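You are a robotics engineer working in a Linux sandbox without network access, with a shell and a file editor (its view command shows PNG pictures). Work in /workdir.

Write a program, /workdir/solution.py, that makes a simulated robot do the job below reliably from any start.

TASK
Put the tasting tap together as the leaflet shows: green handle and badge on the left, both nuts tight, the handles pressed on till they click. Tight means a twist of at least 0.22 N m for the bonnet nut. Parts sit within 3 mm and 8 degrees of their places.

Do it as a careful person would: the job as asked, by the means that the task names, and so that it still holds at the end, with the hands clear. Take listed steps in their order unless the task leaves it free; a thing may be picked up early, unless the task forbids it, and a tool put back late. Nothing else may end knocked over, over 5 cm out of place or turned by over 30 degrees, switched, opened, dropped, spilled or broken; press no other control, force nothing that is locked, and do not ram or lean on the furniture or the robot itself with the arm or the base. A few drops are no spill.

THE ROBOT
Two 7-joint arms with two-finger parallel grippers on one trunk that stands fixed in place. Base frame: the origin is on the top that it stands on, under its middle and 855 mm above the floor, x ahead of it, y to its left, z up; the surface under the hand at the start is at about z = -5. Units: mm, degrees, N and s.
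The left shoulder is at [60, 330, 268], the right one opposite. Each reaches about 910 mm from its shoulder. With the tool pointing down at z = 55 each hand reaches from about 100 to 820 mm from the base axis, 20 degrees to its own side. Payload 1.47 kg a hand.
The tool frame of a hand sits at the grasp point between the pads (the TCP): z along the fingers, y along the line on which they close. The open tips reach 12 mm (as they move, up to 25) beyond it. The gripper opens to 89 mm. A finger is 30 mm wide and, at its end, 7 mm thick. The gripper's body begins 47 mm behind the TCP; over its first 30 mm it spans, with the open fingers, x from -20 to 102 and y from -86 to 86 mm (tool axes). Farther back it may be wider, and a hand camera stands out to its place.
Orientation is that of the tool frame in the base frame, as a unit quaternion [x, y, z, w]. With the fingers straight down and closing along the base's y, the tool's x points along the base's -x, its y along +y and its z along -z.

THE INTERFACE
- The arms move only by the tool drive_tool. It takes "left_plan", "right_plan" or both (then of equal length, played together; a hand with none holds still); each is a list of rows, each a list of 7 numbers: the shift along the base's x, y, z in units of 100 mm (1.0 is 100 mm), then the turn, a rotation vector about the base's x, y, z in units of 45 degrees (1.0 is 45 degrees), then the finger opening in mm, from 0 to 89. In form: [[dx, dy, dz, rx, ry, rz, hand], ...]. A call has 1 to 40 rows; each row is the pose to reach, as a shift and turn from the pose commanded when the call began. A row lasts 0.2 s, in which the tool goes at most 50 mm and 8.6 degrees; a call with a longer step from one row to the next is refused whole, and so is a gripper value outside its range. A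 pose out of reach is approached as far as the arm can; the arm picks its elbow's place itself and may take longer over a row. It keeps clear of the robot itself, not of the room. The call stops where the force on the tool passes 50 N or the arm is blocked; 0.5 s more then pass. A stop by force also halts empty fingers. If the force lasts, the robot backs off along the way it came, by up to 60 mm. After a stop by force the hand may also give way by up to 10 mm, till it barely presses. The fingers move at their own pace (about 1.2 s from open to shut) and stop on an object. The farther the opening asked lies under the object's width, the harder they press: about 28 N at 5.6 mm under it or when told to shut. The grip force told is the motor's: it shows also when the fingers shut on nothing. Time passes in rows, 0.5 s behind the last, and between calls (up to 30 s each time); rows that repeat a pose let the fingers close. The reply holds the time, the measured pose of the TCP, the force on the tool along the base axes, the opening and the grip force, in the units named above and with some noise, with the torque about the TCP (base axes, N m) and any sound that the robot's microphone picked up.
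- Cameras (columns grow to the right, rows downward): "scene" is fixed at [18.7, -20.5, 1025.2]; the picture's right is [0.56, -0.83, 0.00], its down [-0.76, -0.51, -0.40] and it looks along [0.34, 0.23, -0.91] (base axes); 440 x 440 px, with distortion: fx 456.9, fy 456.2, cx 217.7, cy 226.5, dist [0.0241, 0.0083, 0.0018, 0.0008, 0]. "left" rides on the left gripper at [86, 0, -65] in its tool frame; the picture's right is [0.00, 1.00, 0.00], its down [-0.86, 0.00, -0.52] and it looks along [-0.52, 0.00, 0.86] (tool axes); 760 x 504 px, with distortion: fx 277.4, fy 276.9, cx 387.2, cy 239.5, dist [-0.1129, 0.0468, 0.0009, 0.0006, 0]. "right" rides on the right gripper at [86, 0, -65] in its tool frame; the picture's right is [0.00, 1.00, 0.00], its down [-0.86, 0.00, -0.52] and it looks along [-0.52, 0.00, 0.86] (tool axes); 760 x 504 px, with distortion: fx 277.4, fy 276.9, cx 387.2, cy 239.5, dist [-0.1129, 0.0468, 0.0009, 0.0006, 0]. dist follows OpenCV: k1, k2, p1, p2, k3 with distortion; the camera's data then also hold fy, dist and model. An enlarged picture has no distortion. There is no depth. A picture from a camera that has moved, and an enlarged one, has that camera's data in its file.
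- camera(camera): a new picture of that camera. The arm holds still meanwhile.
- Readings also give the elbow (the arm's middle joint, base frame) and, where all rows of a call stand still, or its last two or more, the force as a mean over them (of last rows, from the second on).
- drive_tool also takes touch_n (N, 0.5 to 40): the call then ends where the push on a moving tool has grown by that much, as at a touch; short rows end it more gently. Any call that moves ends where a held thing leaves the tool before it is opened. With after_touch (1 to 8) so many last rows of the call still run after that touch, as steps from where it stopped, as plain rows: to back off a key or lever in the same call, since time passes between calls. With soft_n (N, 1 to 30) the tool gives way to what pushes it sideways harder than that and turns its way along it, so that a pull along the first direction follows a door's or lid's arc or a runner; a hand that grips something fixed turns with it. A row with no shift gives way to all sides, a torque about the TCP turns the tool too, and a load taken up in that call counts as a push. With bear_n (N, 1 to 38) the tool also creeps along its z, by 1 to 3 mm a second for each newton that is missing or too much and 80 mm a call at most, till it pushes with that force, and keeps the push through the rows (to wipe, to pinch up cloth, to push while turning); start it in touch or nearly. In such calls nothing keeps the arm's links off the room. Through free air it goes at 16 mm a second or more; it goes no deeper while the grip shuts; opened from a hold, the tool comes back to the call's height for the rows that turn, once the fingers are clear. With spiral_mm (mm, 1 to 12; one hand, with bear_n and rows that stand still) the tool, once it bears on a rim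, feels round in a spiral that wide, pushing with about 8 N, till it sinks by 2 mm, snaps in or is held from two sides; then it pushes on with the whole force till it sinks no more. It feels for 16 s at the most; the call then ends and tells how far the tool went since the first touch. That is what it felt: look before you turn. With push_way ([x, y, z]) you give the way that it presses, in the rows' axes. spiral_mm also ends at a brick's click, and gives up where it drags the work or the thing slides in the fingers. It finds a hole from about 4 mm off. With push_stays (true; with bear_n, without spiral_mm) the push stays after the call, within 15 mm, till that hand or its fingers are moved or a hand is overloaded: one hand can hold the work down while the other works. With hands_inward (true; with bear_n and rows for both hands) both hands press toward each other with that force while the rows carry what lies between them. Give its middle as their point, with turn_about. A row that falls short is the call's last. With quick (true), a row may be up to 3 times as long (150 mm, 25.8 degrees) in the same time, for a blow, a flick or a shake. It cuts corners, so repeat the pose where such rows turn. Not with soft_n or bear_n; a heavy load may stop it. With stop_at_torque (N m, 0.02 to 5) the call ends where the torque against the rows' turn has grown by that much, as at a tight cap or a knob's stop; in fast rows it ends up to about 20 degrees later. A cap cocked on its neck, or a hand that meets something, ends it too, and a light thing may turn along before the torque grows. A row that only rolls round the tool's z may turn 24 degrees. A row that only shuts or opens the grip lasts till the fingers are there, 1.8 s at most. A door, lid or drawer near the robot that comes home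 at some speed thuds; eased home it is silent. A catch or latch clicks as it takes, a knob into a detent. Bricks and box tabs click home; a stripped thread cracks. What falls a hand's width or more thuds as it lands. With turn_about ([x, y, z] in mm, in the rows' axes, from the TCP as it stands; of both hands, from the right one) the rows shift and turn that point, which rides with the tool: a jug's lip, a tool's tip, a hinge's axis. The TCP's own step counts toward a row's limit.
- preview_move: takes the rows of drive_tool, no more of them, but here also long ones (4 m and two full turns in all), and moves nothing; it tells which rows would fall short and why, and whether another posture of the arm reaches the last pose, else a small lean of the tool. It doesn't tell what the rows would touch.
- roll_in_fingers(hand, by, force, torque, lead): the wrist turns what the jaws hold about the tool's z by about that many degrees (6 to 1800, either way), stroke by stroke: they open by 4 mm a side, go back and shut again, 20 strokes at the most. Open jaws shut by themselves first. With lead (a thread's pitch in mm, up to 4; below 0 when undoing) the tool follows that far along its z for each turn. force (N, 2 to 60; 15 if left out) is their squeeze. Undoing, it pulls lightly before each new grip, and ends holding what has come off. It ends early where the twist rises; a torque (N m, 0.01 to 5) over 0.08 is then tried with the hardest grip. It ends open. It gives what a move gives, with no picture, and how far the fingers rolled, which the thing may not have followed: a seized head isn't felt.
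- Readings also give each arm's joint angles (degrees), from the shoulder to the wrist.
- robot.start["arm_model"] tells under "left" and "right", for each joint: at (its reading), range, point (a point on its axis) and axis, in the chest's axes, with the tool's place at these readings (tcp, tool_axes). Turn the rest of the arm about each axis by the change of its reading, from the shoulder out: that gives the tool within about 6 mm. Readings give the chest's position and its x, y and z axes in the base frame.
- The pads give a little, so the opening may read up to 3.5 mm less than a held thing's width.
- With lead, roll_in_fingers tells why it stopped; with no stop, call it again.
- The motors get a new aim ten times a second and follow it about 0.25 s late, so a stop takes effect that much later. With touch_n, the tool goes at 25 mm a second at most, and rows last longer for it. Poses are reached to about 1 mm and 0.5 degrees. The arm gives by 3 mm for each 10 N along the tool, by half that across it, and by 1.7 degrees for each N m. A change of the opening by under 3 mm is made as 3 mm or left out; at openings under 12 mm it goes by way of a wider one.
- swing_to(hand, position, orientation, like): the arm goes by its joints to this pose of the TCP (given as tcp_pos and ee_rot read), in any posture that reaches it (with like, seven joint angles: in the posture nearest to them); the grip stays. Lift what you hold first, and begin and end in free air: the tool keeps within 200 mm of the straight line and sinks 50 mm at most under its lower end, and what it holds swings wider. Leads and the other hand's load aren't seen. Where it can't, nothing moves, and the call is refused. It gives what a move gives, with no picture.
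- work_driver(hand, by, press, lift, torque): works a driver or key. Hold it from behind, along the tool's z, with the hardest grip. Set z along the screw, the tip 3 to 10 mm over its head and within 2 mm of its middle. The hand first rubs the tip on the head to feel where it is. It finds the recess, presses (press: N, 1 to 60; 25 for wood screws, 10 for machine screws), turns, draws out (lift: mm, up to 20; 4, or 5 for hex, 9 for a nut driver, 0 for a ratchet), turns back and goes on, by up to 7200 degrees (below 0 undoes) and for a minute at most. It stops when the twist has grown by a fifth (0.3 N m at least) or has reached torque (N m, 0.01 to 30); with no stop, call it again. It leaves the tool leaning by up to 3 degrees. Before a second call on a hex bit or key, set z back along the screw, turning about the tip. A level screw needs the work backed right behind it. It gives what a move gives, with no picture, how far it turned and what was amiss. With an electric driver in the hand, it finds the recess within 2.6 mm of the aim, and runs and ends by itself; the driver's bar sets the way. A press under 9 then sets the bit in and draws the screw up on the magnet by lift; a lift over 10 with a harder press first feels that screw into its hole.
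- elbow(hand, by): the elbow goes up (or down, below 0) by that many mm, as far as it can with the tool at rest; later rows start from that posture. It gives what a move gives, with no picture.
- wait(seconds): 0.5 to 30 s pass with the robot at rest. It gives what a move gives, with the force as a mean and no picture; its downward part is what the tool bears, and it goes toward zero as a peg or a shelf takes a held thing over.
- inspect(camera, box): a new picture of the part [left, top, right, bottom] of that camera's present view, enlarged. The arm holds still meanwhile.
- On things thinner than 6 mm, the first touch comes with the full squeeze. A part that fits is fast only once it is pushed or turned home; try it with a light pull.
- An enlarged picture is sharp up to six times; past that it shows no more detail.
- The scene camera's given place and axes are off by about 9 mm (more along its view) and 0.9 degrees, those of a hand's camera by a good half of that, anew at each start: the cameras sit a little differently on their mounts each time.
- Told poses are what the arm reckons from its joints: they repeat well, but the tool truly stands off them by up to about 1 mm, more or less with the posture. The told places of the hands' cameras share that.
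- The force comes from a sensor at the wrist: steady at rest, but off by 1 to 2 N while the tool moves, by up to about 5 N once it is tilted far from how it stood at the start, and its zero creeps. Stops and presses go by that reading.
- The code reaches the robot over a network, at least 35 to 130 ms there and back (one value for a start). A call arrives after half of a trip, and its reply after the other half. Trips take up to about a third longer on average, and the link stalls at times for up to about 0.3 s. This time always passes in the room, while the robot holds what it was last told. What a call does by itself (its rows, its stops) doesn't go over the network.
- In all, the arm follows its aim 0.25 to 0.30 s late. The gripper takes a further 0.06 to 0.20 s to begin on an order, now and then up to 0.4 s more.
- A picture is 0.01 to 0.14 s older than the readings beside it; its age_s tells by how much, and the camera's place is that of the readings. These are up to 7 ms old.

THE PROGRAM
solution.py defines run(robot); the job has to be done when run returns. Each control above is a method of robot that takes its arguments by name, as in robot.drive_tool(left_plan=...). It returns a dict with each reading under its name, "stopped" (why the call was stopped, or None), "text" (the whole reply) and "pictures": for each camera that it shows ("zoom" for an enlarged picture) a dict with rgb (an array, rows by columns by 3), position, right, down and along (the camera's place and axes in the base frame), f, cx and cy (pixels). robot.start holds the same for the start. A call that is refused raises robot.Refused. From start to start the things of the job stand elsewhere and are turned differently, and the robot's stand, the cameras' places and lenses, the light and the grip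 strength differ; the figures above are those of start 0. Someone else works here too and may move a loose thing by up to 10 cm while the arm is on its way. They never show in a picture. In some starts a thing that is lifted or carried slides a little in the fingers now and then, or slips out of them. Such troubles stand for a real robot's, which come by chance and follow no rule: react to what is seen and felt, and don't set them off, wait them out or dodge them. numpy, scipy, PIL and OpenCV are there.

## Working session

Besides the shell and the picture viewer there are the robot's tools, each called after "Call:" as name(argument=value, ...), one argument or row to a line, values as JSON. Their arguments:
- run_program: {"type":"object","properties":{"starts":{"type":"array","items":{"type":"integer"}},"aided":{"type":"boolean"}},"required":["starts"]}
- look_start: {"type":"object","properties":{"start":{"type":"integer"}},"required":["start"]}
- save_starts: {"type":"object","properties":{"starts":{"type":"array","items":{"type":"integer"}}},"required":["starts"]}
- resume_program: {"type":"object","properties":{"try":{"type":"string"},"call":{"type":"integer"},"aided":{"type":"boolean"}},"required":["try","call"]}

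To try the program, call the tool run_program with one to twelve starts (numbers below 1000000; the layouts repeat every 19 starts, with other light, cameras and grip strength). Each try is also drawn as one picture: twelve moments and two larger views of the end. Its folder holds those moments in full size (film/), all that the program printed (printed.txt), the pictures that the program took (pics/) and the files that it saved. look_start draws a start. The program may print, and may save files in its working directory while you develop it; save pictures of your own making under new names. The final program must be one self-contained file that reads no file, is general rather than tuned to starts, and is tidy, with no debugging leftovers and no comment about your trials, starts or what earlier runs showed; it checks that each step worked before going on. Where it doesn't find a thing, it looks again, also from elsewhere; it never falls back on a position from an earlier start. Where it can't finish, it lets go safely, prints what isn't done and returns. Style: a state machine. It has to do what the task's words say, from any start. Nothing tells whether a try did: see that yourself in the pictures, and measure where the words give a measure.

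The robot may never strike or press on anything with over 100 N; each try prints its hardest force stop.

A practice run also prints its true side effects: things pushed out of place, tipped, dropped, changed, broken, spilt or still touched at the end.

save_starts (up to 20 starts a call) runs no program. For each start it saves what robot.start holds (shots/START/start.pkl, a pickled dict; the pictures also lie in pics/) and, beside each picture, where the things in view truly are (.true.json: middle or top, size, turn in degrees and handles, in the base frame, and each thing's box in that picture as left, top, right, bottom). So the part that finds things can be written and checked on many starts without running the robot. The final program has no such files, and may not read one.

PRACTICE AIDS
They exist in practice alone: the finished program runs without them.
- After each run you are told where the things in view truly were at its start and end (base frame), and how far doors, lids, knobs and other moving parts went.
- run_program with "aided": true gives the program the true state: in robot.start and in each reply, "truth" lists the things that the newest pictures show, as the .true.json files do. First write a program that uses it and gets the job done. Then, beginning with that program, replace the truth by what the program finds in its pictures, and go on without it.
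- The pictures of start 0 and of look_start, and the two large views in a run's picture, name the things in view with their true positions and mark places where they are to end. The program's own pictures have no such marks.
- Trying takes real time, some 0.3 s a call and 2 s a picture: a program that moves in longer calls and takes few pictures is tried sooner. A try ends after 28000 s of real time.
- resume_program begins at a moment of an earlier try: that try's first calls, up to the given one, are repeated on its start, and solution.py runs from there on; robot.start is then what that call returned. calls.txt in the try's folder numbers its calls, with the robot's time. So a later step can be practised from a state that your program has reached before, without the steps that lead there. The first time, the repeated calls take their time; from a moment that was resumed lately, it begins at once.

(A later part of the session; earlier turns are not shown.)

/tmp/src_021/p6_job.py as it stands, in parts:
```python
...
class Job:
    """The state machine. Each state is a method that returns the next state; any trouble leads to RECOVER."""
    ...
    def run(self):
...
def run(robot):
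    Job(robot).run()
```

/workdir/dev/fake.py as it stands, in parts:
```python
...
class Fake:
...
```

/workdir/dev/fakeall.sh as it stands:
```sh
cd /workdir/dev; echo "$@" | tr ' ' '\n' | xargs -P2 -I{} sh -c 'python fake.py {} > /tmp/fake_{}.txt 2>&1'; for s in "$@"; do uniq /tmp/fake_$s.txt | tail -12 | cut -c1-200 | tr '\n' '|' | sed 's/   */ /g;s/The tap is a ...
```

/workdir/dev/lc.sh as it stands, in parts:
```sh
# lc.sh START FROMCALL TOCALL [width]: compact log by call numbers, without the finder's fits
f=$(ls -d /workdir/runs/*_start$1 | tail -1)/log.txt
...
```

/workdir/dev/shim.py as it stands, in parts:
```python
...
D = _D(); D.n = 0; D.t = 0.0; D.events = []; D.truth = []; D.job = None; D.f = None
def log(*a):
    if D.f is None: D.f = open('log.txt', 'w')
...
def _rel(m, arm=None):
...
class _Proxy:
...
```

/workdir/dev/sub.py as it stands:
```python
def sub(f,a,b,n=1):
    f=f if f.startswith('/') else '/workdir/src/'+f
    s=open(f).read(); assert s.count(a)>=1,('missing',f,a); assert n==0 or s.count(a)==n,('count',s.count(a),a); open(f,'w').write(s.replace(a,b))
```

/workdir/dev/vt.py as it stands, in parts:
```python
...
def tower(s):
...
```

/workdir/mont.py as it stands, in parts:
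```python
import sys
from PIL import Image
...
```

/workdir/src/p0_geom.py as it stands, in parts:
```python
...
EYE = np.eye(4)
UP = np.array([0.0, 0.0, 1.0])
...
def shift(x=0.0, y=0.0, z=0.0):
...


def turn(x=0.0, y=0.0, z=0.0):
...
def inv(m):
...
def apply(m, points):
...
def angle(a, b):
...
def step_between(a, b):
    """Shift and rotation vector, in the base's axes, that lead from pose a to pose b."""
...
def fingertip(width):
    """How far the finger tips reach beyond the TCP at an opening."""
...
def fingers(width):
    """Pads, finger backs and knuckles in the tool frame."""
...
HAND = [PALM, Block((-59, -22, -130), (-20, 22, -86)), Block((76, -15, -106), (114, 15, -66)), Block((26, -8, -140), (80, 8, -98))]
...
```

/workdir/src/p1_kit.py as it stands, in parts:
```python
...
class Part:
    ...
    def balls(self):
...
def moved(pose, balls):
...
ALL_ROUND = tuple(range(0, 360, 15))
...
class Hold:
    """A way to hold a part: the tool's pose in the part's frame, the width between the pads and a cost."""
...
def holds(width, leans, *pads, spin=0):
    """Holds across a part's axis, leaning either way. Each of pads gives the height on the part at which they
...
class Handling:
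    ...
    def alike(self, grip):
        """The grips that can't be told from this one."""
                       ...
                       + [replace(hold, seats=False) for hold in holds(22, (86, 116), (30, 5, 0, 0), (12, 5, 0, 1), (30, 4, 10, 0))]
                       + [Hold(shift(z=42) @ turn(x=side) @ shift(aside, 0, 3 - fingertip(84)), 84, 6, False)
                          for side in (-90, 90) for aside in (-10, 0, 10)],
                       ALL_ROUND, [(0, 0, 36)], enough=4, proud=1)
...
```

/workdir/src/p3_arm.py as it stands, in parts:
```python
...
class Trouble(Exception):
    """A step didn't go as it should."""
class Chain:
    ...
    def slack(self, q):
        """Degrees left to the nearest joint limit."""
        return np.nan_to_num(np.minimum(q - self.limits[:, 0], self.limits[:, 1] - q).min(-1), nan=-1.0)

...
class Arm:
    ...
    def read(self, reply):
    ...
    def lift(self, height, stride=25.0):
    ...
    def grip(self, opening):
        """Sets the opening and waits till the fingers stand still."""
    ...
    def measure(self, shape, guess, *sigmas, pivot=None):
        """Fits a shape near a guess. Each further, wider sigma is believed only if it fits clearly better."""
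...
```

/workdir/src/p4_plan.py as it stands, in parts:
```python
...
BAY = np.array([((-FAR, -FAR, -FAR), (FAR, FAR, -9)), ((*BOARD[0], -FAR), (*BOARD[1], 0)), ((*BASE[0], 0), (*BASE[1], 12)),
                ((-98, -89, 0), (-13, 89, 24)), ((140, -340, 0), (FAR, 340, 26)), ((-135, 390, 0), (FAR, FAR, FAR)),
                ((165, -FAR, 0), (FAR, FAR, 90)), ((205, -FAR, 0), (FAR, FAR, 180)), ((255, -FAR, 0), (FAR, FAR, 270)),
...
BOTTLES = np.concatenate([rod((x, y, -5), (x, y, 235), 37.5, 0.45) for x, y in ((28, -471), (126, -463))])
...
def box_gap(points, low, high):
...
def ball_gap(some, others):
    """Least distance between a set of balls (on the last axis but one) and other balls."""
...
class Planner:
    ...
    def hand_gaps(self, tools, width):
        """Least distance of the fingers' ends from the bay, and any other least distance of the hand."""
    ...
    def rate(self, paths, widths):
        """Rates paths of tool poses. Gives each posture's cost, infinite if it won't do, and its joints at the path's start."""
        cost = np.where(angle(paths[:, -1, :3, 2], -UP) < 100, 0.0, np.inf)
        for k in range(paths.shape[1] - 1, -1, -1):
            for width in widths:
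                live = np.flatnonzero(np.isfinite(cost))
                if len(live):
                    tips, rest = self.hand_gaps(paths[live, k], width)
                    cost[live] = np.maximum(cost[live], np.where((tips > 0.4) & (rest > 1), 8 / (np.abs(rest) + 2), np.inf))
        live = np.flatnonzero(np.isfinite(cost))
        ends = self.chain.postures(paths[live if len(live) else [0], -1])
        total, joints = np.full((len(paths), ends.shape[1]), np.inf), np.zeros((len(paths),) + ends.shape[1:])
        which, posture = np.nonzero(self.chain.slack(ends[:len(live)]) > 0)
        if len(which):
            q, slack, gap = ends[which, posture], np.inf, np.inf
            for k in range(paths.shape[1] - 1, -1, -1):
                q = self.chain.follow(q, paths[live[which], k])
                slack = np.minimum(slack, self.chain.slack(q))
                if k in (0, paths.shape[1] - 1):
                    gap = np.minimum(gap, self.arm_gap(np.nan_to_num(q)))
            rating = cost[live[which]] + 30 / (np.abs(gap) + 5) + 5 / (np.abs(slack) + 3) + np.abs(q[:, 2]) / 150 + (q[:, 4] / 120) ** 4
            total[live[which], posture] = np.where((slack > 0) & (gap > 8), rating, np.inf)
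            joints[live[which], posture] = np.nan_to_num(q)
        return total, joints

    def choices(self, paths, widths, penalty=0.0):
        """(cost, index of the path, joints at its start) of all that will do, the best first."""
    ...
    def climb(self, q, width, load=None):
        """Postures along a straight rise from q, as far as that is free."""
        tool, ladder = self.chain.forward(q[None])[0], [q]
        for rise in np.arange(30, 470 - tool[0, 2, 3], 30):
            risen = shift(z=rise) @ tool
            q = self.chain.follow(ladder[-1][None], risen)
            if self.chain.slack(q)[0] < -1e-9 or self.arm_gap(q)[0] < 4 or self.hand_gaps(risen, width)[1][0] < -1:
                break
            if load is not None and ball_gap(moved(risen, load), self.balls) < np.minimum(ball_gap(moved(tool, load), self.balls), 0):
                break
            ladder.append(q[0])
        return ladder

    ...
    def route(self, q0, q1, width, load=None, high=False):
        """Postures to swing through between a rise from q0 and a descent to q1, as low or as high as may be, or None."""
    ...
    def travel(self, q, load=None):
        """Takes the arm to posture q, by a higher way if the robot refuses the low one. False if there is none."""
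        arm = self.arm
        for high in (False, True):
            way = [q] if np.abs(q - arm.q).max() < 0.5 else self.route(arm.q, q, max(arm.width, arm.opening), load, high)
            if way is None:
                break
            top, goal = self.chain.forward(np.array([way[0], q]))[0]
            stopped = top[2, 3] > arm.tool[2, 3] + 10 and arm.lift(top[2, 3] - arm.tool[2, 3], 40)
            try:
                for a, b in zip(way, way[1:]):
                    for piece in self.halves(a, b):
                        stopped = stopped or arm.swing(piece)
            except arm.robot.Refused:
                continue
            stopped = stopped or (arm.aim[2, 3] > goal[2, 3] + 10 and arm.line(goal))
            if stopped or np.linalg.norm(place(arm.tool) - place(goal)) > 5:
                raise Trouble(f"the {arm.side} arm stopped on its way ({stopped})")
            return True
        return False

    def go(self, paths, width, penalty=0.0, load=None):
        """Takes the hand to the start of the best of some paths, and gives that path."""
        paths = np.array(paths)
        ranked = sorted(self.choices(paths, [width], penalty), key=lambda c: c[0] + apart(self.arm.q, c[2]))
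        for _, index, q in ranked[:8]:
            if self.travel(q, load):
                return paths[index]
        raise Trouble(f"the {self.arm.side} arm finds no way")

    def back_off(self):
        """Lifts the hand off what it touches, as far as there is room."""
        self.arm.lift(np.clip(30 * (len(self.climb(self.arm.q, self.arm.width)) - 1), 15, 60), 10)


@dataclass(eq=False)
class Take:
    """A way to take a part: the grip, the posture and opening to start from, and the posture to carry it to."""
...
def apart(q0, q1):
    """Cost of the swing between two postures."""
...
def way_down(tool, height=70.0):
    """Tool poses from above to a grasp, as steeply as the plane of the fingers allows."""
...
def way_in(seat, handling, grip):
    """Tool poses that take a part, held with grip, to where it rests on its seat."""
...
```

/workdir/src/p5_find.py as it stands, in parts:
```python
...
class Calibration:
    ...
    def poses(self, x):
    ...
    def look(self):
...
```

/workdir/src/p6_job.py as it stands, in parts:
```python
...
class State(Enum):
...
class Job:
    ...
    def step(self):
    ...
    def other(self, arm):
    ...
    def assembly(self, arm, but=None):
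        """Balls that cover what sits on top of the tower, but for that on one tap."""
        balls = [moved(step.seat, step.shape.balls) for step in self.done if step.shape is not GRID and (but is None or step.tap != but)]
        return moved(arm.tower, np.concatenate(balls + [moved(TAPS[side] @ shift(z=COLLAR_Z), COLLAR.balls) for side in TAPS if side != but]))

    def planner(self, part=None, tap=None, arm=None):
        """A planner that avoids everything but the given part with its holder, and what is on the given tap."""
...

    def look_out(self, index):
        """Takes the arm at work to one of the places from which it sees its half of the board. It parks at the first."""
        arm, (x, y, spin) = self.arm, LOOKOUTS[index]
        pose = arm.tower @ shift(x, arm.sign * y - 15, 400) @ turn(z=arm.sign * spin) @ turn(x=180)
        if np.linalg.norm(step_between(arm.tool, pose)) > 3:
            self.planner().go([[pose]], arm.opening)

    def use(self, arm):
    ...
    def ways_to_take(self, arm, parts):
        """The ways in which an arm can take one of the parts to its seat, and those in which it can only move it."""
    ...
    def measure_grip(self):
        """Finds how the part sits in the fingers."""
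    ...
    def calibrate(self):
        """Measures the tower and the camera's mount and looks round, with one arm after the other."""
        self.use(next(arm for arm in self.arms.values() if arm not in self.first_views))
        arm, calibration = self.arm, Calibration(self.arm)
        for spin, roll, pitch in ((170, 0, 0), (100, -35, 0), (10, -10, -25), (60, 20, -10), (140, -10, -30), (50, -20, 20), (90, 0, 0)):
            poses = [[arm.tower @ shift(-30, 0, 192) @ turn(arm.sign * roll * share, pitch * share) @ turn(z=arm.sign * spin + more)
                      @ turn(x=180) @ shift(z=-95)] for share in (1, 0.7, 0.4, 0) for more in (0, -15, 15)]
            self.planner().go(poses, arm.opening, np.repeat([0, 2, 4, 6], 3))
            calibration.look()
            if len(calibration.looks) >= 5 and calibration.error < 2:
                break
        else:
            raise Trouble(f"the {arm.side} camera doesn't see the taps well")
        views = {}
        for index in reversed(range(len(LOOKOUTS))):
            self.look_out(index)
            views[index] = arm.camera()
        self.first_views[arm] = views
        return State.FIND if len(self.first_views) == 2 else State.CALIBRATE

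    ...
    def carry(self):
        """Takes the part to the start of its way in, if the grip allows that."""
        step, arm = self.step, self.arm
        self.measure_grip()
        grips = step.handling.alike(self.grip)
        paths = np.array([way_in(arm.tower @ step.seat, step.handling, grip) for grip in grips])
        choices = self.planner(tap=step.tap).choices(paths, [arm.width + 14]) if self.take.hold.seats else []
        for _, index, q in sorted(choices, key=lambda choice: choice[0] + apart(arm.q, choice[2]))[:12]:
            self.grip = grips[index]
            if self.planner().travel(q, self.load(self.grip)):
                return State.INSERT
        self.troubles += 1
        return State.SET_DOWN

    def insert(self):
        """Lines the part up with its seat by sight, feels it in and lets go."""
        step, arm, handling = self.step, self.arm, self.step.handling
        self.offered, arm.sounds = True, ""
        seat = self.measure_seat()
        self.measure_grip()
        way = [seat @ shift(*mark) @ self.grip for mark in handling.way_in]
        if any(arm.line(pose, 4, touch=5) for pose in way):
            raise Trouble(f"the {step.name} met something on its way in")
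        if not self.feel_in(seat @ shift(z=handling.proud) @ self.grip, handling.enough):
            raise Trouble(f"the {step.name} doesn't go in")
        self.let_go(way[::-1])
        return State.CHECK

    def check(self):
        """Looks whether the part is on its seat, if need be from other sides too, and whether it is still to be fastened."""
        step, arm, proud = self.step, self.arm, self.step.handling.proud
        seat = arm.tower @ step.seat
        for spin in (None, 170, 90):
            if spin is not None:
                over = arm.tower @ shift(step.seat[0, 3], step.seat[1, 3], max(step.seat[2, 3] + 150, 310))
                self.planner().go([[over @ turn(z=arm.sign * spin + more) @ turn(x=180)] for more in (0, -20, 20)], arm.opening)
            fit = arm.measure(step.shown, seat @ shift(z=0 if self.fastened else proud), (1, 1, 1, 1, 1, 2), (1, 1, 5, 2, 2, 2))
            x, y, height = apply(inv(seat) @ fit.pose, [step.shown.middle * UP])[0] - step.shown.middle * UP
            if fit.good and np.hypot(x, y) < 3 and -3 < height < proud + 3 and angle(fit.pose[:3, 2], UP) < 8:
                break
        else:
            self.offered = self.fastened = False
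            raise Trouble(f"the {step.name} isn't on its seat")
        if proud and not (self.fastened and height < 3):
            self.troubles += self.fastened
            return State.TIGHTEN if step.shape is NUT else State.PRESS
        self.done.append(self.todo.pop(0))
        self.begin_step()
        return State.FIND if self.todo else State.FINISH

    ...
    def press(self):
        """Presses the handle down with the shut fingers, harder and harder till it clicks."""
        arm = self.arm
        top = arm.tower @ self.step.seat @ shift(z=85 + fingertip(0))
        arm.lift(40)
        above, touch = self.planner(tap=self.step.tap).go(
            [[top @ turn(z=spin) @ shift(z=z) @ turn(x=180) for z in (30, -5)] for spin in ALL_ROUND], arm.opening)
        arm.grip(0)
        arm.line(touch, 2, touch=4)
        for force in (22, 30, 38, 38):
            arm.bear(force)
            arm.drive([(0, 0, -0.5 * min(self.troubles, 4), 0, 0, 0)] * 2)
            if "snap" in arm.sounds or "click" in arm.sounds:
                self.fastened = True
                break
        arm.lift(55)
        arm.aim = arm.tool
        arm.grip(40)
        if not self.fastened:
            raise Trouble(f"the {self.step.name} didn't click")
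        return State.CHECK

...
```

```bash
cd /workdir && cat > dev/fl.sh <<'EOF'
# fl.sh START 'sed range': compact fake log
sed -n "${2:-1,\$}p" /tmp/fake/$1/log.txt | sed -E 's/ +/ /g; s/ F \[0 0 0\]//; s/tilt /t/; s/ [0-9]+s\]/]/; s/dq 0//; s/\{.touch_n.: 5\}//' | grep -v ' fit ' | cut -c1-130
EOF
sh dev/fl.sh 5 34,75; python - <<'EOF'
exec(open('/workdir/dev/vt.py').read())
for n in range(19):
    T=tower(n); print(n, step_between(EYE,T).round(0)[[0,1,5]], 'Lsh',apply(inv(T),[[60,330,268]])[0,:2].round(0),'Rsh',apply(inv(T),[[60,-330,268]])[0,:2].round(0))
EOF
```

```text
[56] swing l (-40.0,95.0,400.0 t0.0@-36 x@165) q [ 33 -32 0 118 0 94 -154] w 40.0  
[59] swing l (30.0,185.0,400.0 t0.0@-126 x@10) q [ 12 -29 0 116 0 93 30] w 40.0  
[62] swing l (20.0,250.0,400.0 t0.0@-105 x@90) q [ 1 -34 0 119 0 95 99] w 40.0  
[64] STATE find drip grid
[65] STATE approach drip grid
[66] drive l (20.0,250.0,400.0 t0.0@-123 x@90) q [ 1 -34 0 119 0 95 99] w 28.0 
[67] swing l (73.4,225.0,109.7 t12.0@180 x@-0) q [-38 -26 48 160 32 30 -10] w 28.0  
[67] STATE grasp drip grid
[70] drive l (73.4,225.0,74.7 t12.0@180 x@-0) q [-42 -17 53 162 30 19 -8] w 28.0  
[73] drive l (73.4,225.0,39.7 t12.0@180 x@-0) q [-57 -6 66 163 15 8 3] w 28.0  
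[74] drive l (73.4,225.0,39.7 t12.0@180 x@-0) q [-57 -6 66 163 15 8 3] w 8 
[75] drive l (73.4,225.0,39.7 t12.0@180 x@-0) q [-57 -6 66 163 15 8 3] w 8 
[76] drive l (73.4,225.0,74.7 t12.0@180 x@-0) q [-42 -17 53 162 30 19 -8] w 8 
[77] drive l (73.4,225.0,109.7 t12.0@180 x@-0) q [-38 -26 48 160 32 30 -10] w 8 
[77] STATE carry drip grid
[79] STATE set_down drip grid
[80] swing l (43.4,220.0,109.7 t12.0@180 x@-0) q [-36 -36 51 164 42 35 -14] w 8  
[81] drive l (43.4,220.0,38.2 t12.0@180 x@-0) q [-48 -13 66 167 40 10 -12] w 8  
[82] drive l (43.4,220.0,38.2 t12.0@180 x@-0) q [-48 -13 66 167 40 10 -12] w 22.0 
[83] drive l (43.4,220.0,109.7 t12.0@180 x@-0) q [-36 -36 51 164 43 35 -15] w 22.0 
[83] STATE find drip grid
[84] swing l (20.0,250.0,400.0 t0.0@-112 x@90) q [-32 -37 20 119 12 97 84] w 22.0  
[86] STATE approach drip grid
[87] drive l (20.0,250.0,400.0 t0.0@-134 x@90) q [-32 -37 20 119 12 97 84] w 28.0 
[88] swing l (68.8,220.0,113.6 t12.0@180 x@-0) q [-38 -28 49 160 34 32 -10] w 28.0  
[88] STATE grasp drip grid
[91] drive l (68.8,220.0,78.6 t12.0@180 x@-0) q [-41 -20 55 162 33 21 -9] w 28.0  
[94] drive l (68.8,220.0,43.6 t12.0@180 x@-0) q [-53 -9 65 164 23 10 -2] w 28.0  
[95] drive l (68.8,220.0,43.6 t12.0@180 x@-0) q [-53 -9 65 164 23 10 -2] w 8 
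[96] drive l (68.8,220.0,43.6 t12.0@180 x@-0) q [-53 -9 65 164 23 10 -2] w 8 
[97] drive l (68.8,220.0,78.6 t12.0@180 x@-0) q [-42 -20 55 162 33 21 -9] w 8 
0 [354. 173.   4.] Lsh [-284.  176.] Rsh [-326. -483.]
1 [345. 172.  10.] Lsh [-252.  206.] Rsh [-368. -444.]
2 [294.  88.   1.] Lsh [-231.  245.] Rsh [-239. -415.]
3 [364. 108.  13.] Lsh [-248.  284.] Rsh [-393. -360.]
4 [392.  73.   3.] Lsh [-319.  274.] Rsh [-352. -386.]
5 [367.  77.   8.] Lsh [-268.  295.] Rsh [-363. -358.]
6 [371.  78.   9.] Lsh [-268.  298.] Rsh [-372. -354.]
7 [329. 215.   9.] Lsh [-246.  157.] Rsh [-354. -494.]
8 [402.  30.  -6.] Lsh [-370.  265.] Rsh [-305. -392.]
9 [333.  25.  -7.] Lsh [-309.  268.] Rsh [-226. -387.]
10 [403.  96.  -0.] Lsh [-344.  233.] Rsh [-341. -427.]
11 [379.  87.   7.] Lsh [-288.  279.] Rsh [-367. -376.]
12 [339.  40.  -7.] Lsh [-313.  253.] Rsh [-232. -402.]
13 [372. -53. -15.] Lsh [-400.  290.] Rsh [-230. -348.]
14 [353. -29. -12.] Lsh [-360.  293.] Rsh [-226. -354.]
15 [329.  93.   5.] Lsh [-245.  262.] Rsh [-308. -395.]
16 [336.  65.  -2.] Lsh [-285.  255.] Rsh [-262. -404.]
17 [372.  78.   5.] Lsh [-288.  280.] Rsh [-349. -377.]
18 [344. 169.  11.] Lsh [-247.  213.] Rsh [-375. -434.]
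```

```bash
cd /workdir && cat > dev/fu.py <<'EOF'
# exec this; job=until(layout, state, stepname[, nth]) runs the fake till that state begins
__name__='x'
exec(open('/workdir/dev/fake.py').read())
class Stop(BaseException): pass
def until(n,state,name,nth=1,skip=False):
    global R
    R=Fake(n); os.makedirs(f'/tmp/fake/u',exist_ok=True); os.chdir(f'/tmp/fake/u'); D.state=''
    D.job=job=Job(_Proxy(R)); f=getattr(job,state); c=[0]
    def g():
        if job.step.name==name:
            c[0]+=1
            if c[0]==nth: raise Stop
        return f()
    setattr(job,state,g)
    if skip:
        while job.step.name!=name:
            st=job.todo.pop(0); job.done.append(st)
            p=next(p for p in R.P if p[0] is st.shape and p[1][2,3]<100); p[1]=R.T@st.seat
    try: job.run()
    except Stop: pass
    delattr(job,state)
    return job
EOF
cat > /tmp/t.py <<'EOF'
exec(open('/workdir/dev/fu.py').read())
job=until(5,'approach','drip grid'); arm=job.arm; st=job.step
part=[p for p in job.loose if p.shape is st.shape][0]
pl=job.planner(part)
takes=pl.takes(part,st.handling,20); print(len(takes))
for t in takes[:8]: print(round(t.cost,1), st.handling.holds.index(t.hold), t.q.round())
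for i,h in enumerate(st.handling.holds):
    paths=np.array([way_in(arm.tower@st.seat,st.handling,g) for g in st.handling.alike(h.grip)])
    print(i,_rel(arm.tower@h.grip@turn(x=180)),len([t for t in takes if t.hold is h]),[(round(c,1),j,q.round()) for c,j,q in pl.choices(paths,[22])[:2]], [np.min(pl.hand_gaps(p,22)).round(1) for p in paths])
d,o=job.ways_to_take(arm,[part]); print(len(d))
for t in d: 
    load=job.load(t.grip); up=pl.climb(t.q,8,load); dn=pl.climb(t.then,8,load)
    print(t.q.round(),t.then.round(),len(up),len(dn),up[-1].round(),dn[-1].round(),pl.route(t.q,t.then,8,load) is not None)
EOF
python /tmp/t.py
```

```text
8
3.1 6 [-38. -26.  48. 160.  32.  30. -10.]
3.3 4 [-29. -25.  41. 164.  29.  22.  -7.]
3.7 6 [-25. -22.  33. 161.  19.  27.  -1.]
4.1 9 [-44. -24.  52. 156.  30.  37.  -9.]
4.5 4 [-13. -22.  21. 165.   9.  20.   7.]
4.9 9 [-31. -20.  37. 157.  19.  35.  -1.]
6.3 4 [ 76.  24. -79. 129.  27.  66. 168.]
6.6 13 [-50. -22.  56. 152.  26.  45.  -8.]
0 (7.3,-0.0,45.6 tilt 16.0@180 x@-0) 0 [] [np.float64(-13.2), np.float64(-20.0)]
1 (17.7,0.0,38.5 tilt 16.0@0 x@-0) 0 [] [np.float64(-35.0), np.float64(-1.7)]
2 (8.8,0.0,45.1 tilt 12.0@180 x@0) 0 [] [np.float64(-19.3), np.float64(-15.5)]
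3 (16.6,-0.0,39.7 tilt 12.0@0 x@-0) 0 [] [np.float64(-32.7), np.float64(0.1)]
4 (-17.7,0.0,38.5 tilt 16.0@180 x@-0) 3 [] [np.float64(-1.7), np.float64(-24.0)]
5 (-7.3,-0.0,45.6 tilt 16.0@0 x@-0) 0 [] [np.float64(-35.9), np.float64(-13.2)]
6 (-16.6,-0.0,39.7 tilt 12.0@180 x@0) 2 [] [np.float64(0.1), np.float64(-23.5)]
7 (-8.8,-0.0,45.1 tilt 12.0@0 x@-0) 0 [] [np.float64(-35.5), np.float64(-15.5)]
8 (-17.2,0.0,41.7 tilt 6.0@0 x@-0) 0 [] [np.float64(-21.8), np.float64(-19.9)]
9 (-20.5,0.0,37.7 tilt 6.0@180 x@-0) 2 [] [np.float64(-0.7), np.float64(-23.5)]
10 (20.5,0.0,37.7 tilt 6.0@0 x@-0) 0 [] [np.float64(-35.7), np.float64(-0.7)]
11 (17.2,0.0,41.7 tilt 6.0@180 x@-0) 0 [] [np.float64(-35.2), np.float64(-8.9)]
12 (23.0,-0.0,38.8 tilt 0.0@90 x@-0) 0 [(np.float64(2.9), np.int64(1), array([  34.,  -20.,   22.,  153.,   10.,   46., -124.])), (np.float64(3.1), np.int64(1), array([  16.,  -24.,   40.,  153.,   21.,   48., -132.]))] [np.float64(-35.2), np.float64(1.8)]
13 (-23.0,0.0,38.8 tilt 0.0@90 x@-0) 1 [] [np.float64(-6.5), np.float64(-23.5)]
0
```

```bash
cd /workdir && cat >> dev/fu.py <<'EOF'
def why(pl,tools,width):
    names=['pad','back','link','knuckle']*2+['palm','box','camera','stalk']; T=pl.arm.tower
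    for tool in tools:
        c=apply(inv(tool),pl.balls[:,:3]); G=np.array([box_gap(c,b.low,b.high)-pl.balls[:,3] for b in fingers(width)+HAND]); i,j=np.unravel_index(G.argmin(),G.shape)
        print('   ',_rel(tool@turn(x=180),pl.arm),names[i],round(G.min(),1),moved(inv(T),pl.balls[j:j+1])[0].round(),'bay',np.ravel(pl.hand_gaps(tool[None],width)).round(1))
EOF
cat > /tmp/t.py <<'EOF'
exec(open('/workdir/dev/fu.py').read())
job=until(5,'approach','drip grid'); arm=job.arm; st=job.step
part=[p for p in job.loose if p.shape is st.shape][0]
pl=job.planner(part)
for i in (4,6,9):
    h=st.handling.holds[i]; print(i); why(pl,way_in(arm.tower@st.seat,st.handling,h.grip),22)
EOF
python /tmp/t.py; grep -n "TAKE_GRID" -A2 /tmp/src_021/p1_kit.py | head; sh dev/lc.sh 46 75 100 | head -30
```

```text
4
    (-117.2,0.0,130.5 tilt 16.0@180 x@-0) camera 45.0 [-30.  57. 183.  13.] bay [82.8 45. ]
    (-95.2,0.0,115.5 tilt 16.0@180 x@-0) link 31.1 [-50.  57. 116.   7.] bay [63.5 31.1]
    (-73.2,0.0,100.5 tilt 16.0@180 x@-0) link 11.8 [-50.  57. 116.   7.] bay [48.3 11.8]
    (-73.2,0.0,75.5 tilt 16.0@180 x@-0) knuckle 8.4 [-50.  57. 116.   7.] bay [23.3  8.4]
    (-73.2,0.0,50.5 tilt 16.0@180 x@-0) palm 8.0 [-50.  57. 116.   7.] bay [-1.7  8. ]
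6
    (-116.1,0.0,131.7 tilt 12.0@180 x@0) camera 41.2 [-30.  57. 183.  13.] bay [84.2 41.2]
    (-94.1,0.0,116.7 tilt 12.0@180 x@0) link 29.5 [-50.  57. 116.   7.] bay [65.4 29.5]
    (-72.1,-0.0,101.7 tilt 12.0@180 x@0) link 10.8 [-50.  57. 116.   7.] bay [50.1 10.8]
    (-72.1,-0.0,76.7 tilt 12.0@180 x@0) camera 3.4 [ 58. -14. 163.  29.] bay [25.1  3.4]
    (-72.1,-0.0,51.7 tilt 12.0@180 x@0) palm 3.1 [-50.  57. 116.   7.] bay [0.1 3.1]
9
    (-120.0,0.0,129.7 tilt 6.0@180 x@-0) camera 35.0 [-30.  57. 183.  13.] bay [82.6 35. ]
    (-98.0,-0.0,114.7 tilt 6.0@180 x@-0) camera 28.6 [ 58. -14. 163.  29.] bay [65.5 28.6]
    (-76.0,0.0,99.7 tilt 6.0@180 x@-0) camera 2.0 [ 58. -14. 163.  29.] bay [49.3  2. ]
    (-76.0,0.0,74.7 tilt 6.0@180 x@-0) camera -0.5 [ 58. -14. 163.  29.] bay [24.3 -0.5]
    (-76.0,0.0,49.7 tilt 6.0@180 x@-0) camera 0.8 [ 58.  -0. 124.  27.] bay [-0.7  0.8]
110:TAKE_GRID = Handling(grips([(24, 5, 9, 0), (24, 4, 13, 0.4)], (11, 14, 18)), (0, 180), 8, 0, [(-46, 0, 24), (0, 0, 24)], enough=3)
111-TAKE_LEVER = Handling(grips([(62, 10, 0, 0)], (0, 15, 30)) + grips([(52, 4, 11, 0)], (45, 55)), ALL_ROUND, 8, 0, [(0, 0, 56)], enough=4)
112-TAKE_RING = Handling(grips([(3, 4, 0, 0), (3, 2, 0, 0.5), (3, 1.5, 11, 1.5)], (0, 10, 20, 30, 38)), ALL_ROUND, 19, 18, [(0, 0, 60)], enough=12)
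--
136:    steps = [Step("drip grid", GRID, TAKE_GRID, TRAY)]
137-    for name, shape, handling, z, below, below_z in (("lever", LEVER, TAKE_LEVER, LEVER_Z, COLLAR, COLLAR_Z),
138-                                                     ("seal ring", RING, TAKE_RING, RING_Z, COLLAR, COLLAR_Z),
[75] drive l (-73.2,-0.1,52.6 t13.6@180 x@-0) w 22.0 
[76] drive l (-73.1,0.3,77.6 t13.6@179 x@-0) w 22.0 
[77] drive l (-118.7,0.6,77.6 t13.6@180 x@-0) w 22.0 
[77] check drip grid
[79] fit GRID (-55.2,0.1,12.7 t0.2@27 x@-0) [0.3 0.1 0.7] e0.76 c1.00 s0.76
[79] find left lever
[80] drive l (-119.5,0.5,228.9 t13.6@179 x@0) w 22.0 
[81] swing l (20.2,249.5,399.3 t0.0@-90 x@90) w 22.0 dq 0 
[87] approach left lever
[88] drive l (20.2,249.5,400.2 t0.2@-177 x@90) w 28.1 
[89] swing l (-10.5,279.2,146.6 t0.1@-12 x@150) w 28.1 dq 2 
[89] grasp left lever
[91] fit LEVER (-10.3,279.9,-0.1 t0.1@18 x@0) [0.3 0.8 -0.1] e0.77 c0.87 s0.77
[91] fit LEVER (-10.3,279.9,-0.1 t0.1@19 x@0) [0.3 0.8 -0.1] e0.77 c0.87 s0.77
[92] drive l (-10.4,279.7,111.3 t0.1@-12 x@150) w 28.1 T 
[94] fit LEVER (-10.0,279.8,-0.5 t0.1@98 x@0) [0.4 -0.1 -0.4] e0.79 c0.87 s0.76
[94] fit LEVER (-10.0,279.8,-0.5 t0.1@98 x@0) [0.4 -0.1 -0.4] e0.79 c0.87 s0.76
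[95] drive l (-10.2,280.3,75.8 t0.1@-12 x@150) w 28.1 T 
[96] drive l (-10.3,280.4,75.8 t0.1@-12 x@150) w 8.1 
[97] drive l (-10.3,280.4,75.8 t0.1@-12 x@150) w 8.1 
[98] drive l (-9.8,279.8,106.0 t0.1@-12 x@150) w 8.1 
[99] drive l (-9.6,279.9,146.8 t0.1@-12 x@150) w 8.1 
[99] carry left lever
```

```bash
cd /workdir && python - <<'EOF'
exec(open('dev/sub.py').read())
sub('p4_plan.py','(-13, 89, 24)','(-13, 89, 21)')
sub('p4_plan.py','''            rating = cost[live[which]] + 30 / (np.abs(gap) + 5) + 5 / (np.abs(slack) + 3) + np.abs(q[:, 2]) / 150 + (q[:, 4] / 120) ** 4
''','''            strain = np.abs(q - ends[which, posture]).max(1) / 30 + np.abs(q[:, 2]) / 150 + (q[:, 4] / 120) ** 4
            rating = cost[live[which]] + 30 / (np.abs(gap) + 5) + 5 / (np.abs(slack) + 3) + strain
''')
s=open('src/p4_plan.py').read()
i=s.index('    def go(self, paths'); j=s.index('@dataclass(eq=False)\nclass Take')
s=s[:i]+'''    def back_off(self):
        """Lifts the hand off what it touches, as far as there is room."""
        arm = self.arm
        arm.lift(np.clip(30 * (len(self.climb(arm.q, arm.width)) - 1), 15 * (arm.tool[2, 3] < 340), 60), 10)


'''+s[j:]
open('src/p4_plan.py','w').write(s)
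sub('p4_plan.py','self.chain.slack(q)[0] < -1e-9 or','not self.chain.slack(q)[0] > -2 or')
sub('p3_arm.py','nan=-1.0)','nan=-90.0)')
sub('p6_job.py','''        balls = [moved(step.seat, step.shape.balls) for step in self.done if step.shape''','''        seated = self.done + (self.todo[:1] if self.offered and not self.holding else [])
        balls = [moved(step.seat, step.shape.balls) for step in seated if step.shape''')
sub('p6_job.py','''    def look_out(self, index):''','''    def go(self, paths, penalty=0.0, tap=None):
        """Takes the hand to the start of the best of some paths in the tower's frame. Gives that path's index, or None."""
        arm, load = self.arm, self.load(self.grip) if self.holding else None
        choices = self.planner(tap=tap).choices(arm.tower @ np.array(paths), [min(arm.width + 14 * self.holding, 89)], penalty)
        for _, index, q in sorted(choices, key=lambda choice: choice[0] + apart(arm.q, choice[2]))[:12]:
            if self.planner().travel(q, load):
                return index
        return None

    def reach(self, paths):
        """Takes either empty hand to the start of one of some paths to the seat, and gives that path."""
        for arm in (self.arm, self.other(self.arm)):
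            self.use(arm)
            index = self.go(paths, tap=self.step.tap)
            if index is not None:
                return arm.tower @ np.array(paths[index])
        raise Trouble(f"no hand finds a way to the {self.step.name}")

    def look_out(self, index):''')
sub('p6_job.py','''        pose = arm.tower @ shift(x, arm.sign * y - 15, 400) @ turn(z=arm.sign * spin) @ turn(x=180)
        if np.linalg.norm(step_between(arm.tool, pose)) > 3:
            self.planner().go([[pose]], arm.opening)
''','''        poses = [shift(x, arm.sign * y - 15, z) @ turn(z=arm.sign * spin) @ turn(x=180) for z in (400, 340)]
        if np.linalg.norm(step_between(arm.tool, arm.tower @ poses[0])) > 3 and self.go([[pose] for pose in poses], np.array([0, 9])) is None:
            raise Trouble(f"the {arm.side} arm finds no way to its lookout")
''')
sub('p6_job.py','''            poses = [[arm.tower @ shift(-30, 0, 192) @''','''            poses = [[shift(-30, 0, 192) @''')
sub('p6_job.py','''            self.planner().go(poses, arm.opening, np.repeat([0, 2, 4, 6], 3))
            calibration.look()
''','''            if self.go(poses, np.repeat([0, 2, 4, 6], 3)) is not None:
                calibration.look()
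''')
s=open('src/p6_job.py').read()
i=s.index('        step, arm = self.step, self.arm\n        self.measure_grip()\n        grips'); j=s.index('    def insert(self)')
s=s[:i]+'''        step = self.step
        self.measure_grip()
        grips = step.handling.alike(self.grip)
        index = self.go([way_in(step.seat, step.handling, grip) for grip in grips], tap=step.tap) if self.take.hold.seats else None
        if index is None:
            self.troubles += 1
            return State.SET_DOWN
        self.grip = grips[index]
        return State.INSERT

'''+s[j:]
open('src/p6_job.py','w').write(s)
sub('p6_job.py','''        seat = arm.tower @ step.seat
        for spin in (None, 170, 90):
            if spin is not None:
                over = arm.tower @ shift(step.seat[0, 3], step.seat[1, 3], max(step.seat[2, 3] + 150, 310))
                self.planner().go([[over @ turn(z=arm.sign * spin + more) @ turn(x=180)] for more in (0, -20, 20)], arm.opening)
            fit = arm.measure(''','''        for spin in (None, 170, 90):
            if spin is not None:
                over = shift(step.seat[0, 3], step.seat[1, 3], max(step.seat[2, 3] + 140, 310))
                self.reach([[over @ turn(z=self.arm.sign * spin + more) @ turn(x=180)] for more in (0, -20, 20)])
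            seat = self.arm.tower @ step.seat
            fit = self.arm.measure(''')
sub('p6_job.py','''        step, arm, proud = self.step, self.arm, self.step.handling.proud
''','''        step, proud = self.step, self.step.handling.proud
''')
sub('p6_job.py','''        arm = self.arm
        arm.grip(52)
        nut = arm.tower @ self.step.seat @ shift(z=self.step.handling.proud)
        above, *_, hold = self.planner(tap=self.step.tap).go(
            [[nut @ turn(z=spin + roll) @ shift(z=z) @ turn(x=180) for z, roll in ((95, 0), (28, -65), (28, 65), (28, 0))]
             for spin in ALL_ROUND], arm.opening)
''','''        rest = self.step.seat @ shift(z=self.step.handling.proud)
        above, *_, hold = self.reach([[rest @ turn(z=spin + roll) @ shift(z=z) @ turn(x=180)
                                       for z, roll in ((95, 0), (28, -65), (28, 65), (28, 0))] for spin in ALL_ROUND])
        arm, nut = self.arm, self.arm.tower @ rest
        arm.grip(52)
''')
sub('p6_job.py','''        arm = self.arm
        top = arm.tower @ self.step.seat @ shift(z=85 + fingertip(0))
        arm.lift(40)
        above, touch = self.planner(tap=self.step.tap).go(
            [[top @ turn(z=spin) @ shift(z=z) @ turn(x=180) for z in (30, -5)] for spin in ALL_ROUND], arm.opening)
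''','''        top = self.step.seat @ shift(z=85 + fingertip(0))
        _, touch = self.reach([[top @ turn(z=spin) @ shift(z=z) @ turn(x=180) for z in (20, -5)] for spin in ALL_ROUND])
        arm = self.arm
''')
sub('p6_job.py','arm.lift(55)','arm.lift(40)')
EOF
time sh dev/fakeall.sh 0 5 7 14
```

```text
0: OK| robot 638 s, cpu 31 s, calls 418|
5: HIDDEN insert green handle NUT 0.0|OK| robot 646 s, cpu 32 s, calls 416|
7: HIDDEN insert green handle NUT 0.0|OK| robot 672 s, cpu 30 s, calls 428|
14: OK| robot 635 s, cpu 31 s, calls 408|
real	1m4.507s
user	2m0.713s
sys	0m3.886s
```

```bash
cd /workdir && cat > /tmp/t.py <<'EOF'
exec(open('/workdir/dev/fu.py').read())
job=until(15,'approach','green handle',skip=True); arm=job.arm; st=job.step
part=[p for p in job.loose if p.shape is st.shape][0]; print(_rel(part.pose))
for pose in (part.pose, arm.tower@shift(102,-402,-1)@turn(z=-165)@turn(y=88)):
  part.pose=pose; pl=job.planner(part); out=[]
  print('ball gap',ball_gap(part.balls,moved(arm.tower,BOTTLES)))
  for i,h in enumerate(st.handling.holds):
    for g in st.handling.alike(h.grip):
        t=part.pose@g
        if angle(t[:3,2],-UP)<70:
            p=way_down(t); w=min(h.width+9,89); out.append((np.min(pl.hand_gaps(p,w)),i,p,w))
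  out.sort(key=lambda o:-o[0])
  for gap,i,p,w in out[:4]:
    print(round(gap,1),i,w,len(pl.choices(p[None],[w]))); why(pl,p[[0,-1]],w)
EOF
python /tmp/t.py; ls runs | grep start34
```

```text
(103.3,-400.9,-0.9 tilt 86.0@-164 x@-164)
ball gap -1.7005243472032845
-0.0 57 89 0
    (64.8,-398.9,79.8 tilt 15.5@91 x@107) pad 4.2 [  28. -471.   75.   38.] bay [39.9  4.2]
    (60.1,-400.2,10.0 tilt 15.5@91 x@107) pad 4.4 [  28. -471.   11.   38.] bay [-0.   4.4]
-3.9 59 89 0
    (66.1,-403.4,79.6 tilt 45.1@102 x@-70) pad -1.5 [  28. -471.   91.   38.] bay [38.9 -1.5]
    (61.4,-404.8,9.8 tilt 45.1@102 x@-70) pad -1.9 [  28. -471.   11.   38.] bay [-3.9 -1.9]
-4.2 60 89 0
    (67.4,-406.4,86.0 tilt 60.1@104 x@-67) pad -3.4 [  28. -471.   91.   38.] bay [38.4 -3.4]
    (62.7,-407.8,16.1 tilt 60.1@104 x@-67) pad -4.2 [  28. -471.   27.   38.] bay [ 2.6 -4.2]
-4.3 54 31 0
    (50.9,-369.1,80.1 tilt 29.9@107 x@-162) knuckle 19.4 [  28. -471.  139.   38.] bay [50.6 19.4]
    (61.9,-402.2,19.4 tilt 29.9@107 x@-162) knuckle 0.2 [  28. -471.   75.   38.] bay [-4.3  0.2]
ball gap -1.8332339005770777
0.2 57 89 0
    (60.8,-400.1,78.5 tilt 15.1@98 x@106) box 3.4 [  28. -471.  171.   38.] bay [43.7  3.4]
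    (58.5,-400.7,8.5 tilt 15.1@98 x@106) box 1.0 [  28. -471.  107.   38.] bay [0.2 1. ]
-3.4 60 89 0
    (63.1,-407.7,84.6 tilt 60.0@104 x@-72) pad -3.3 [  28. -471.   91.   38.] bay [42.8 -3.3]
    (60.8,-408.4,14.6 tilt 60.0@104 x@-72) pad -3.2 [  28. -471.   27.   38.] bay [ 2.8 -3.2]
-3.5 56 89 0
    (62.7,-406.8,79.9 tilt 30.1@102 x@106) pad -3.3 [  28. -471.   75.   38.] bay [42.  -3.3]
    (60.4,-407.5,10.0 tilt 30.1@102 x@106) pad -3.4 [  28. -471.   11.   38.] bay [-0.7 -3.4]
-3.6 59 89 0
    (62.1,-404.6,78.2 tilt 45.0@103 x@-73) pad -0.6 [  28. -471.   75.   38.] bay [43.  -0.6]
    (59.7,-405.3,8.2 tilt 45.0@103 x@-73) pad -1.3 [  28. -471.   11.   38.] bay [-3.6 -1.3]
019_start34
```

```bash
cd /workdir && python - <<'EOF'
exec(open('dev/sub.py').read())
sub('p1_kit.py','''[Hold(shift(z=42) @ turn(x=side) @ shift(aside, 0, 3 - fingertip(84)), 84, 6, False)
                          for side in (-90, 90) for aside in (-10, 0, 10)],''','''[Hold(shift(z=42) @ turn(z=spin) @ turn(x=side) @ shift(aside, 0, 0.5 - fingertip(84)), 84, 6, False)
                          for spin, side, aside in product((0, 5, 10), (-90, 90), (-8, 0, 8))],''')
EOF
python /tmp/t.py | grep -v '^ '; sh dev/fakeall.sh 15 9; sh dev/fl.sh 15 | grep -A75 'STATE find green handle' | head -60; sh dev/fl.sh 9 | grep -A45 'STATE find white handle' | head -46
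```

```text
(103.3,-400.9,-0.9 tilt 86.0@-164 x@-164)
ball gap -1.7005243472032845
2.8 57 89 0
1.0 63 89 1
-0.9 69 89 0
-1.0 60 89 0
ball gap -1.8332339005770777
1.2 63 89 1
0.4 57 89 0
-0.2 60 89 0
-0.7 69 89 0
15: APPROACH: the green handle is out of reach|APPROACH: the green handle is out of reach|Not done: green handle, white handle| robot 636 s, cpu 36 s, calls 401|
9: HIDDEN insert white handle NUT 0.0|OK| robot 688 s, cpu 38 s, calls 442|
[335] STATE find green handle
[336] swing r (20.0,-280.0,400.0 t0.0@41 x@-90) q [ 25 -23 0 110 0 93 109] w 22.0  
[338] STATE approach green handle
[338] TROUBLE approach green handle Trouble('the green handle is out of reach')
[338] STATE recover green handle
[339] drive r (20.0,-280.0,460.0 t0.0@170 x@-90) q [ 25 -19 0 96 0 103 109] w 22.0 
[340] drive r (20.0,-280.0,460.0 t0.0@35 x@-90) q [ 25 -19 0 96 0 103 109] w 40.0 
[340] STATE find green handle
[341] swing r (20.0,-280.0,400.0 t0.0@41 x@-90) q [ 25 -23 0 110 0 93 109] w 40.0  
[343] STATE approach green handle
[343] TROUBLE approach green handle Trouble('the green handle is out of reach')
[343] STATE recover green handle
[344] drive r (20.0,-280.0,460.0 t0.0@170 x@-90) q [ 25 -19 0 96 0 103 109] w 40.0 
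[345] drive r (20.0,-280.0,460.0 t0.0@35 x@-90) q [ 25 -19 0 96 0 103 109] w 40.0 
[345] STATE find green handle
[346] swing r (20.0,-280.0,400.0 t0.0@41 x@-90) q [ 25 -23 0 110 0 93 109] w 40.0  
[348] STATE approach green handle
[348] TROUBLE approach green handle Trouble('the green handle is out of reach')
[348] STATE recover green handle
[349] drive r (20.0,-280.0,460.0 t0.0@170 x@-90) q [ 25 -19 0 96 0 103 109] w 40.0 
[350] drive r (20.0,-280.0,460.0 t0.0@35 x@-90) q [ 25 -19 0 96 0 103 109] w 40.0 
[350] STATE find green handle
[351] swing r (30.0,-215.0,400.0 t0.0@101 x@-10) q [ 33 -16 0 105 0 92 38] w 40.0  
[353] STATE approach green handle
[353] TROUBLE approach green handle Trouble('the green handle is out of reach')
[353] STATE recover green handle
[354] drive r (30.0,-215.0,460.0 t0.0@-149 x@-10) q [ 33 -12 0 90 0 102 38] w 40.0 
[355] drive r (30.0,-215.0,460.0 t0.0@-137 x@-10) q [ 33 -12 0 90 0 102 38] w 40.0 
[355] STATE find green handle
[356] swing r (30.0,-215.0,400.0 t0.0@101 x@-10) q [ 33 -16 0 105 0 92 38] w 40.0  
[358] STATE approach green handle
[358] TROUBLE approach green handle Trouble('the green handle is out of reach')
[358] STATE recover green handle
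[359] drive r (30.0,-215.0,460.0 t0.0@-149 x@-10) q [ 33 -12 0 90 0 102 38] w 40.0 
[360] drive r (30.0,-215.0,460.0 t0.0@-137 x@-10) q [ 33 -12 0 90 0 102 38] w 40.0 
[360] STATE find green handle
[361] swing r (30.0,-215.0,400.0 t0.0@101 x@-10) q [ 33 -16 0 105 0 92 38] w 40.0  
[363] STATE approach green handle
[363] TROUBLE approach green handle Trouble('the green handle is out of reach')
[363] STATE recover green handle
[364] drive r (30.0,-215.0,460.0 t0.0@-149 x@-10) q [ 33 -12 0 90 0 102 38] w 40.0 
[365] drive r (30.0,-215.0,460.0 t0.0@-137 x@-10) q [ 33 -12 0 90 0 102 38] w 40.0 
[365] STATE find green handle
[366] swing r (-40.0,-125.0,400.0 t0.0@-43 x@-165) q [ 51 -17 0 105 0 92 -150] w 40.0  
[368] STATE approach green handle
[368] TROUBLE approach green handle Trouble('the green handle is out of reach')
[368] STATE recover green handle
[369] drive r (-40.0,-125.0,460.0 t0.0@-98 x@-165) q [ 51 -13 0 91 0 102 -150] w 40.0 
[370] drive r (-40.0,-125.0,460.0 t0.0@-92 x@-165) q [ 51 -13 0 91 0 102 -150] w 40.0 
[370] STATE find green handle
[371] swing r (-40.0,-125.0,400.0 t0.0@-43 x@-165) q [ 51 -17 0 105 0 92 -150] w 40.0  
[373] STATE approach green handle
[373] TROUBLE approach green handle Trouble('the green handle is out of reach')
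[373] STATE recover green handle
[374] drive r (-40.0,-125.0,460.0 t0.0@-98 x@-165) q [ 51 -13 0 91 0 102 -150] w 40.0 
[375] drive r (-40.0,-125.0,460.0 t0.0@-92 x@-165) q [ 51 -13 0 91 0 102 -150] w 40.0 
[375] STATE find green handle
[376] swing r (-40.0,-125.0,400.0 t0.0@-43 x@-165) q [ 51 -17 0 105 0 92 -150] w 40.0  
[378] STATE approach green handle
[378] TROUBLE approach green handle Trouble('the green handle is out of reach')
[375] STATE find white handle
[376] swing r (20.0,-280.0,400.0 t0.0@35 x@-90) q [ 16 -38 0 120 0 98 114] w 40.0  
[378] STATE approach white handle
[379] drive r (20.0,-280.0,400.0 t0.0@5 x@-90) q [ 16 -38 0 120 0 98 114] w 31.0 
[380] swing r (28.0,-154.4,188.0 t15.0@-65 x@25) q [ 29 -25 -2 147 17 56 0] w 31.0  
[381] drive r (28.0,-154.4,98.0 t15.0@-65 x@25) q [ 31 -14 -2 155 23 39 -7] w 31.0 
[381] STATE grasp white handle
[384] drive r (24.2,-146.2,64.2 t15.0@-65 x@25) q [ 33 -7 -2 155 28 31 -10] w 31.0  
[387] drive r (20.4,-138.0,30.4 t15.0@-65 x@25) q [ 36 0 -1 155 36 25 -16] w 31.0  
[388] drive r (20.4,-138.0,30.4 t15.0@-65 x@25) q [ 36 0 -1 155 36 25 -16] w 22 
[389] drive r (20.4,-138.0,30.4 t15.0@-65 x@25) q [ 36 0 -1 155 36 25 -16] w 22 
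[390] drive r (24.2,-146.2,64.2 t15.0@-65 x@25) q [ 34 -7 -2 155 28 31 -10] w 22 
[391] drive r (28.0,-154.4,98.0 t15.0@-65 x@25) q [ 32 -14 -3 155 23 38 -7] w 22 
[391] STATE carry white handle
[393] STATE set_down white handle
[394] drive r (28.0,-154.4,188.0 t15.0@-65 x@25) q [ 29 -25 -2 147 17 56 0] w 22 
[395] swing r (-100.0,-145.3,191.2 t0.0@-118 x@90) q [ 55 -39 0 155 0 64 -27] w 22  
[396] drive r (-100.0,-145.3,101.2 t0.0@-118 x@90) q [ 55 -29 0 165 0 44 -27] w 22 
[397] drive r (-100.0,-145.3,29.7 t0.0@166 x@90) q [ 55 -13 0 169 0 24 -27] w 22  
[398] drive r (-100.0,-145.3,29.7 t0.0@164 x@90) q [ 55 -13 0 169 0 24 -27] w 36.0 
[399] drive r (-100.0,-145.3,101.2 t0.0@167 x@90) q [ 55 -29 0 165 0 44 -27] w 36.0 
[399] STATE find white handle
[400] drive r (-100.0,-145.3,191.2 t0.0@171 x@90) q [ 55 -39 0 155 0 64 -27] w 36.0 
[401] swing r (20.0,-280.0,400.0 t0.0@35 x@-90) q [ 16 -38 0 120 0 98 114] w 36.0  
[403] STATE approach white handle
[404] drive r (20.0,-280.0,400.0 t0.0@5 x@-90) q [ 16 -38 0 120 0 98 114] w 46.5 
[405] swing r (-100.0,-197.2,98.5 t0.0@-149 x@90) q [ 92 -57 -49 170 -45 64 1] w 46.5  
[405] STATE grasp white handle
[408] drive r (-100.0,-197.2,63.5 t0.0@-162 x@90) q [ 92 -50 -56 172 -51 54 2] w 46.5  
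[411] drive r (-100.0,-197.2,28.5 t0.0@-152 x@90) q [ 96 -39 -65 173 -58 42 4] w 46.5  
[412] drive r (-100.0,-197.2,28.5 t0.0@-150 x@90) q [ 96 -39 -65 173 -58 42 4] w 26.5 
[413] drive r (-100.0,-197.2,28.5 t0.0@-126 x@90) q [ 96 -39 -65 173 -58 42 4] w 26.5 
[414] drive r (-100.0,-197.2,63.5 t0.0@-126 x@90) q [ 92 -50 -56 172 -51 54 2] w 26.5 
[415] drive r (-100.0,-197.2,98.5 t0.0@-135 x@90) q [ 92 -57 -49 170 -45 64 0] w 26.5 
[415] STATE carry white handle
[418] swing r (-132.4,-206.2,185.9 t38.6@-16 x@13) q [ 50 -38 -25 157 17 82 27] w 26.5  
[419] swing r (-21.6,-72.0,356.2 t86.0@-60 x@-60) q [ 8 -18 0 144 78 100 53] w 26.5  
[420] drive r (-21.6,-72.0,326.2 t86.0@-60 x@-60) q [ 8 -15 0 145 77 98 48] w 26.5 
[420] STATE insert white handle
[424] drive r (-21.6,-72.0,326.2 t86.0@-60 x@-60) q [ 8 -15 0 145 77 98 48] w 26.5  
[425] drive r (-21.6,-72.0,289.7 t86.0@-60 x@-60) q [ 8 -10 0 147 77 97 42] w 26.5  
[426] drive r (-21.6,-72.0,289.7 t86.0@-60 x@-60) q [ 8 -10 0 147 77 97 42] w 40.5 
[427] drive r (-21.6,-72.0,326.2 t86.0@-60 x@-60) q [ 8 -15 0 145 77 98 48] w 40.5 
[427] STATE check white handle
[429] STATE press white handle
[430] drive r (-21.6,-72.0,356.2 t86.0@-60 x@-60) q [ 8 -18 0 144 78 100 53] w 40.5 
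```

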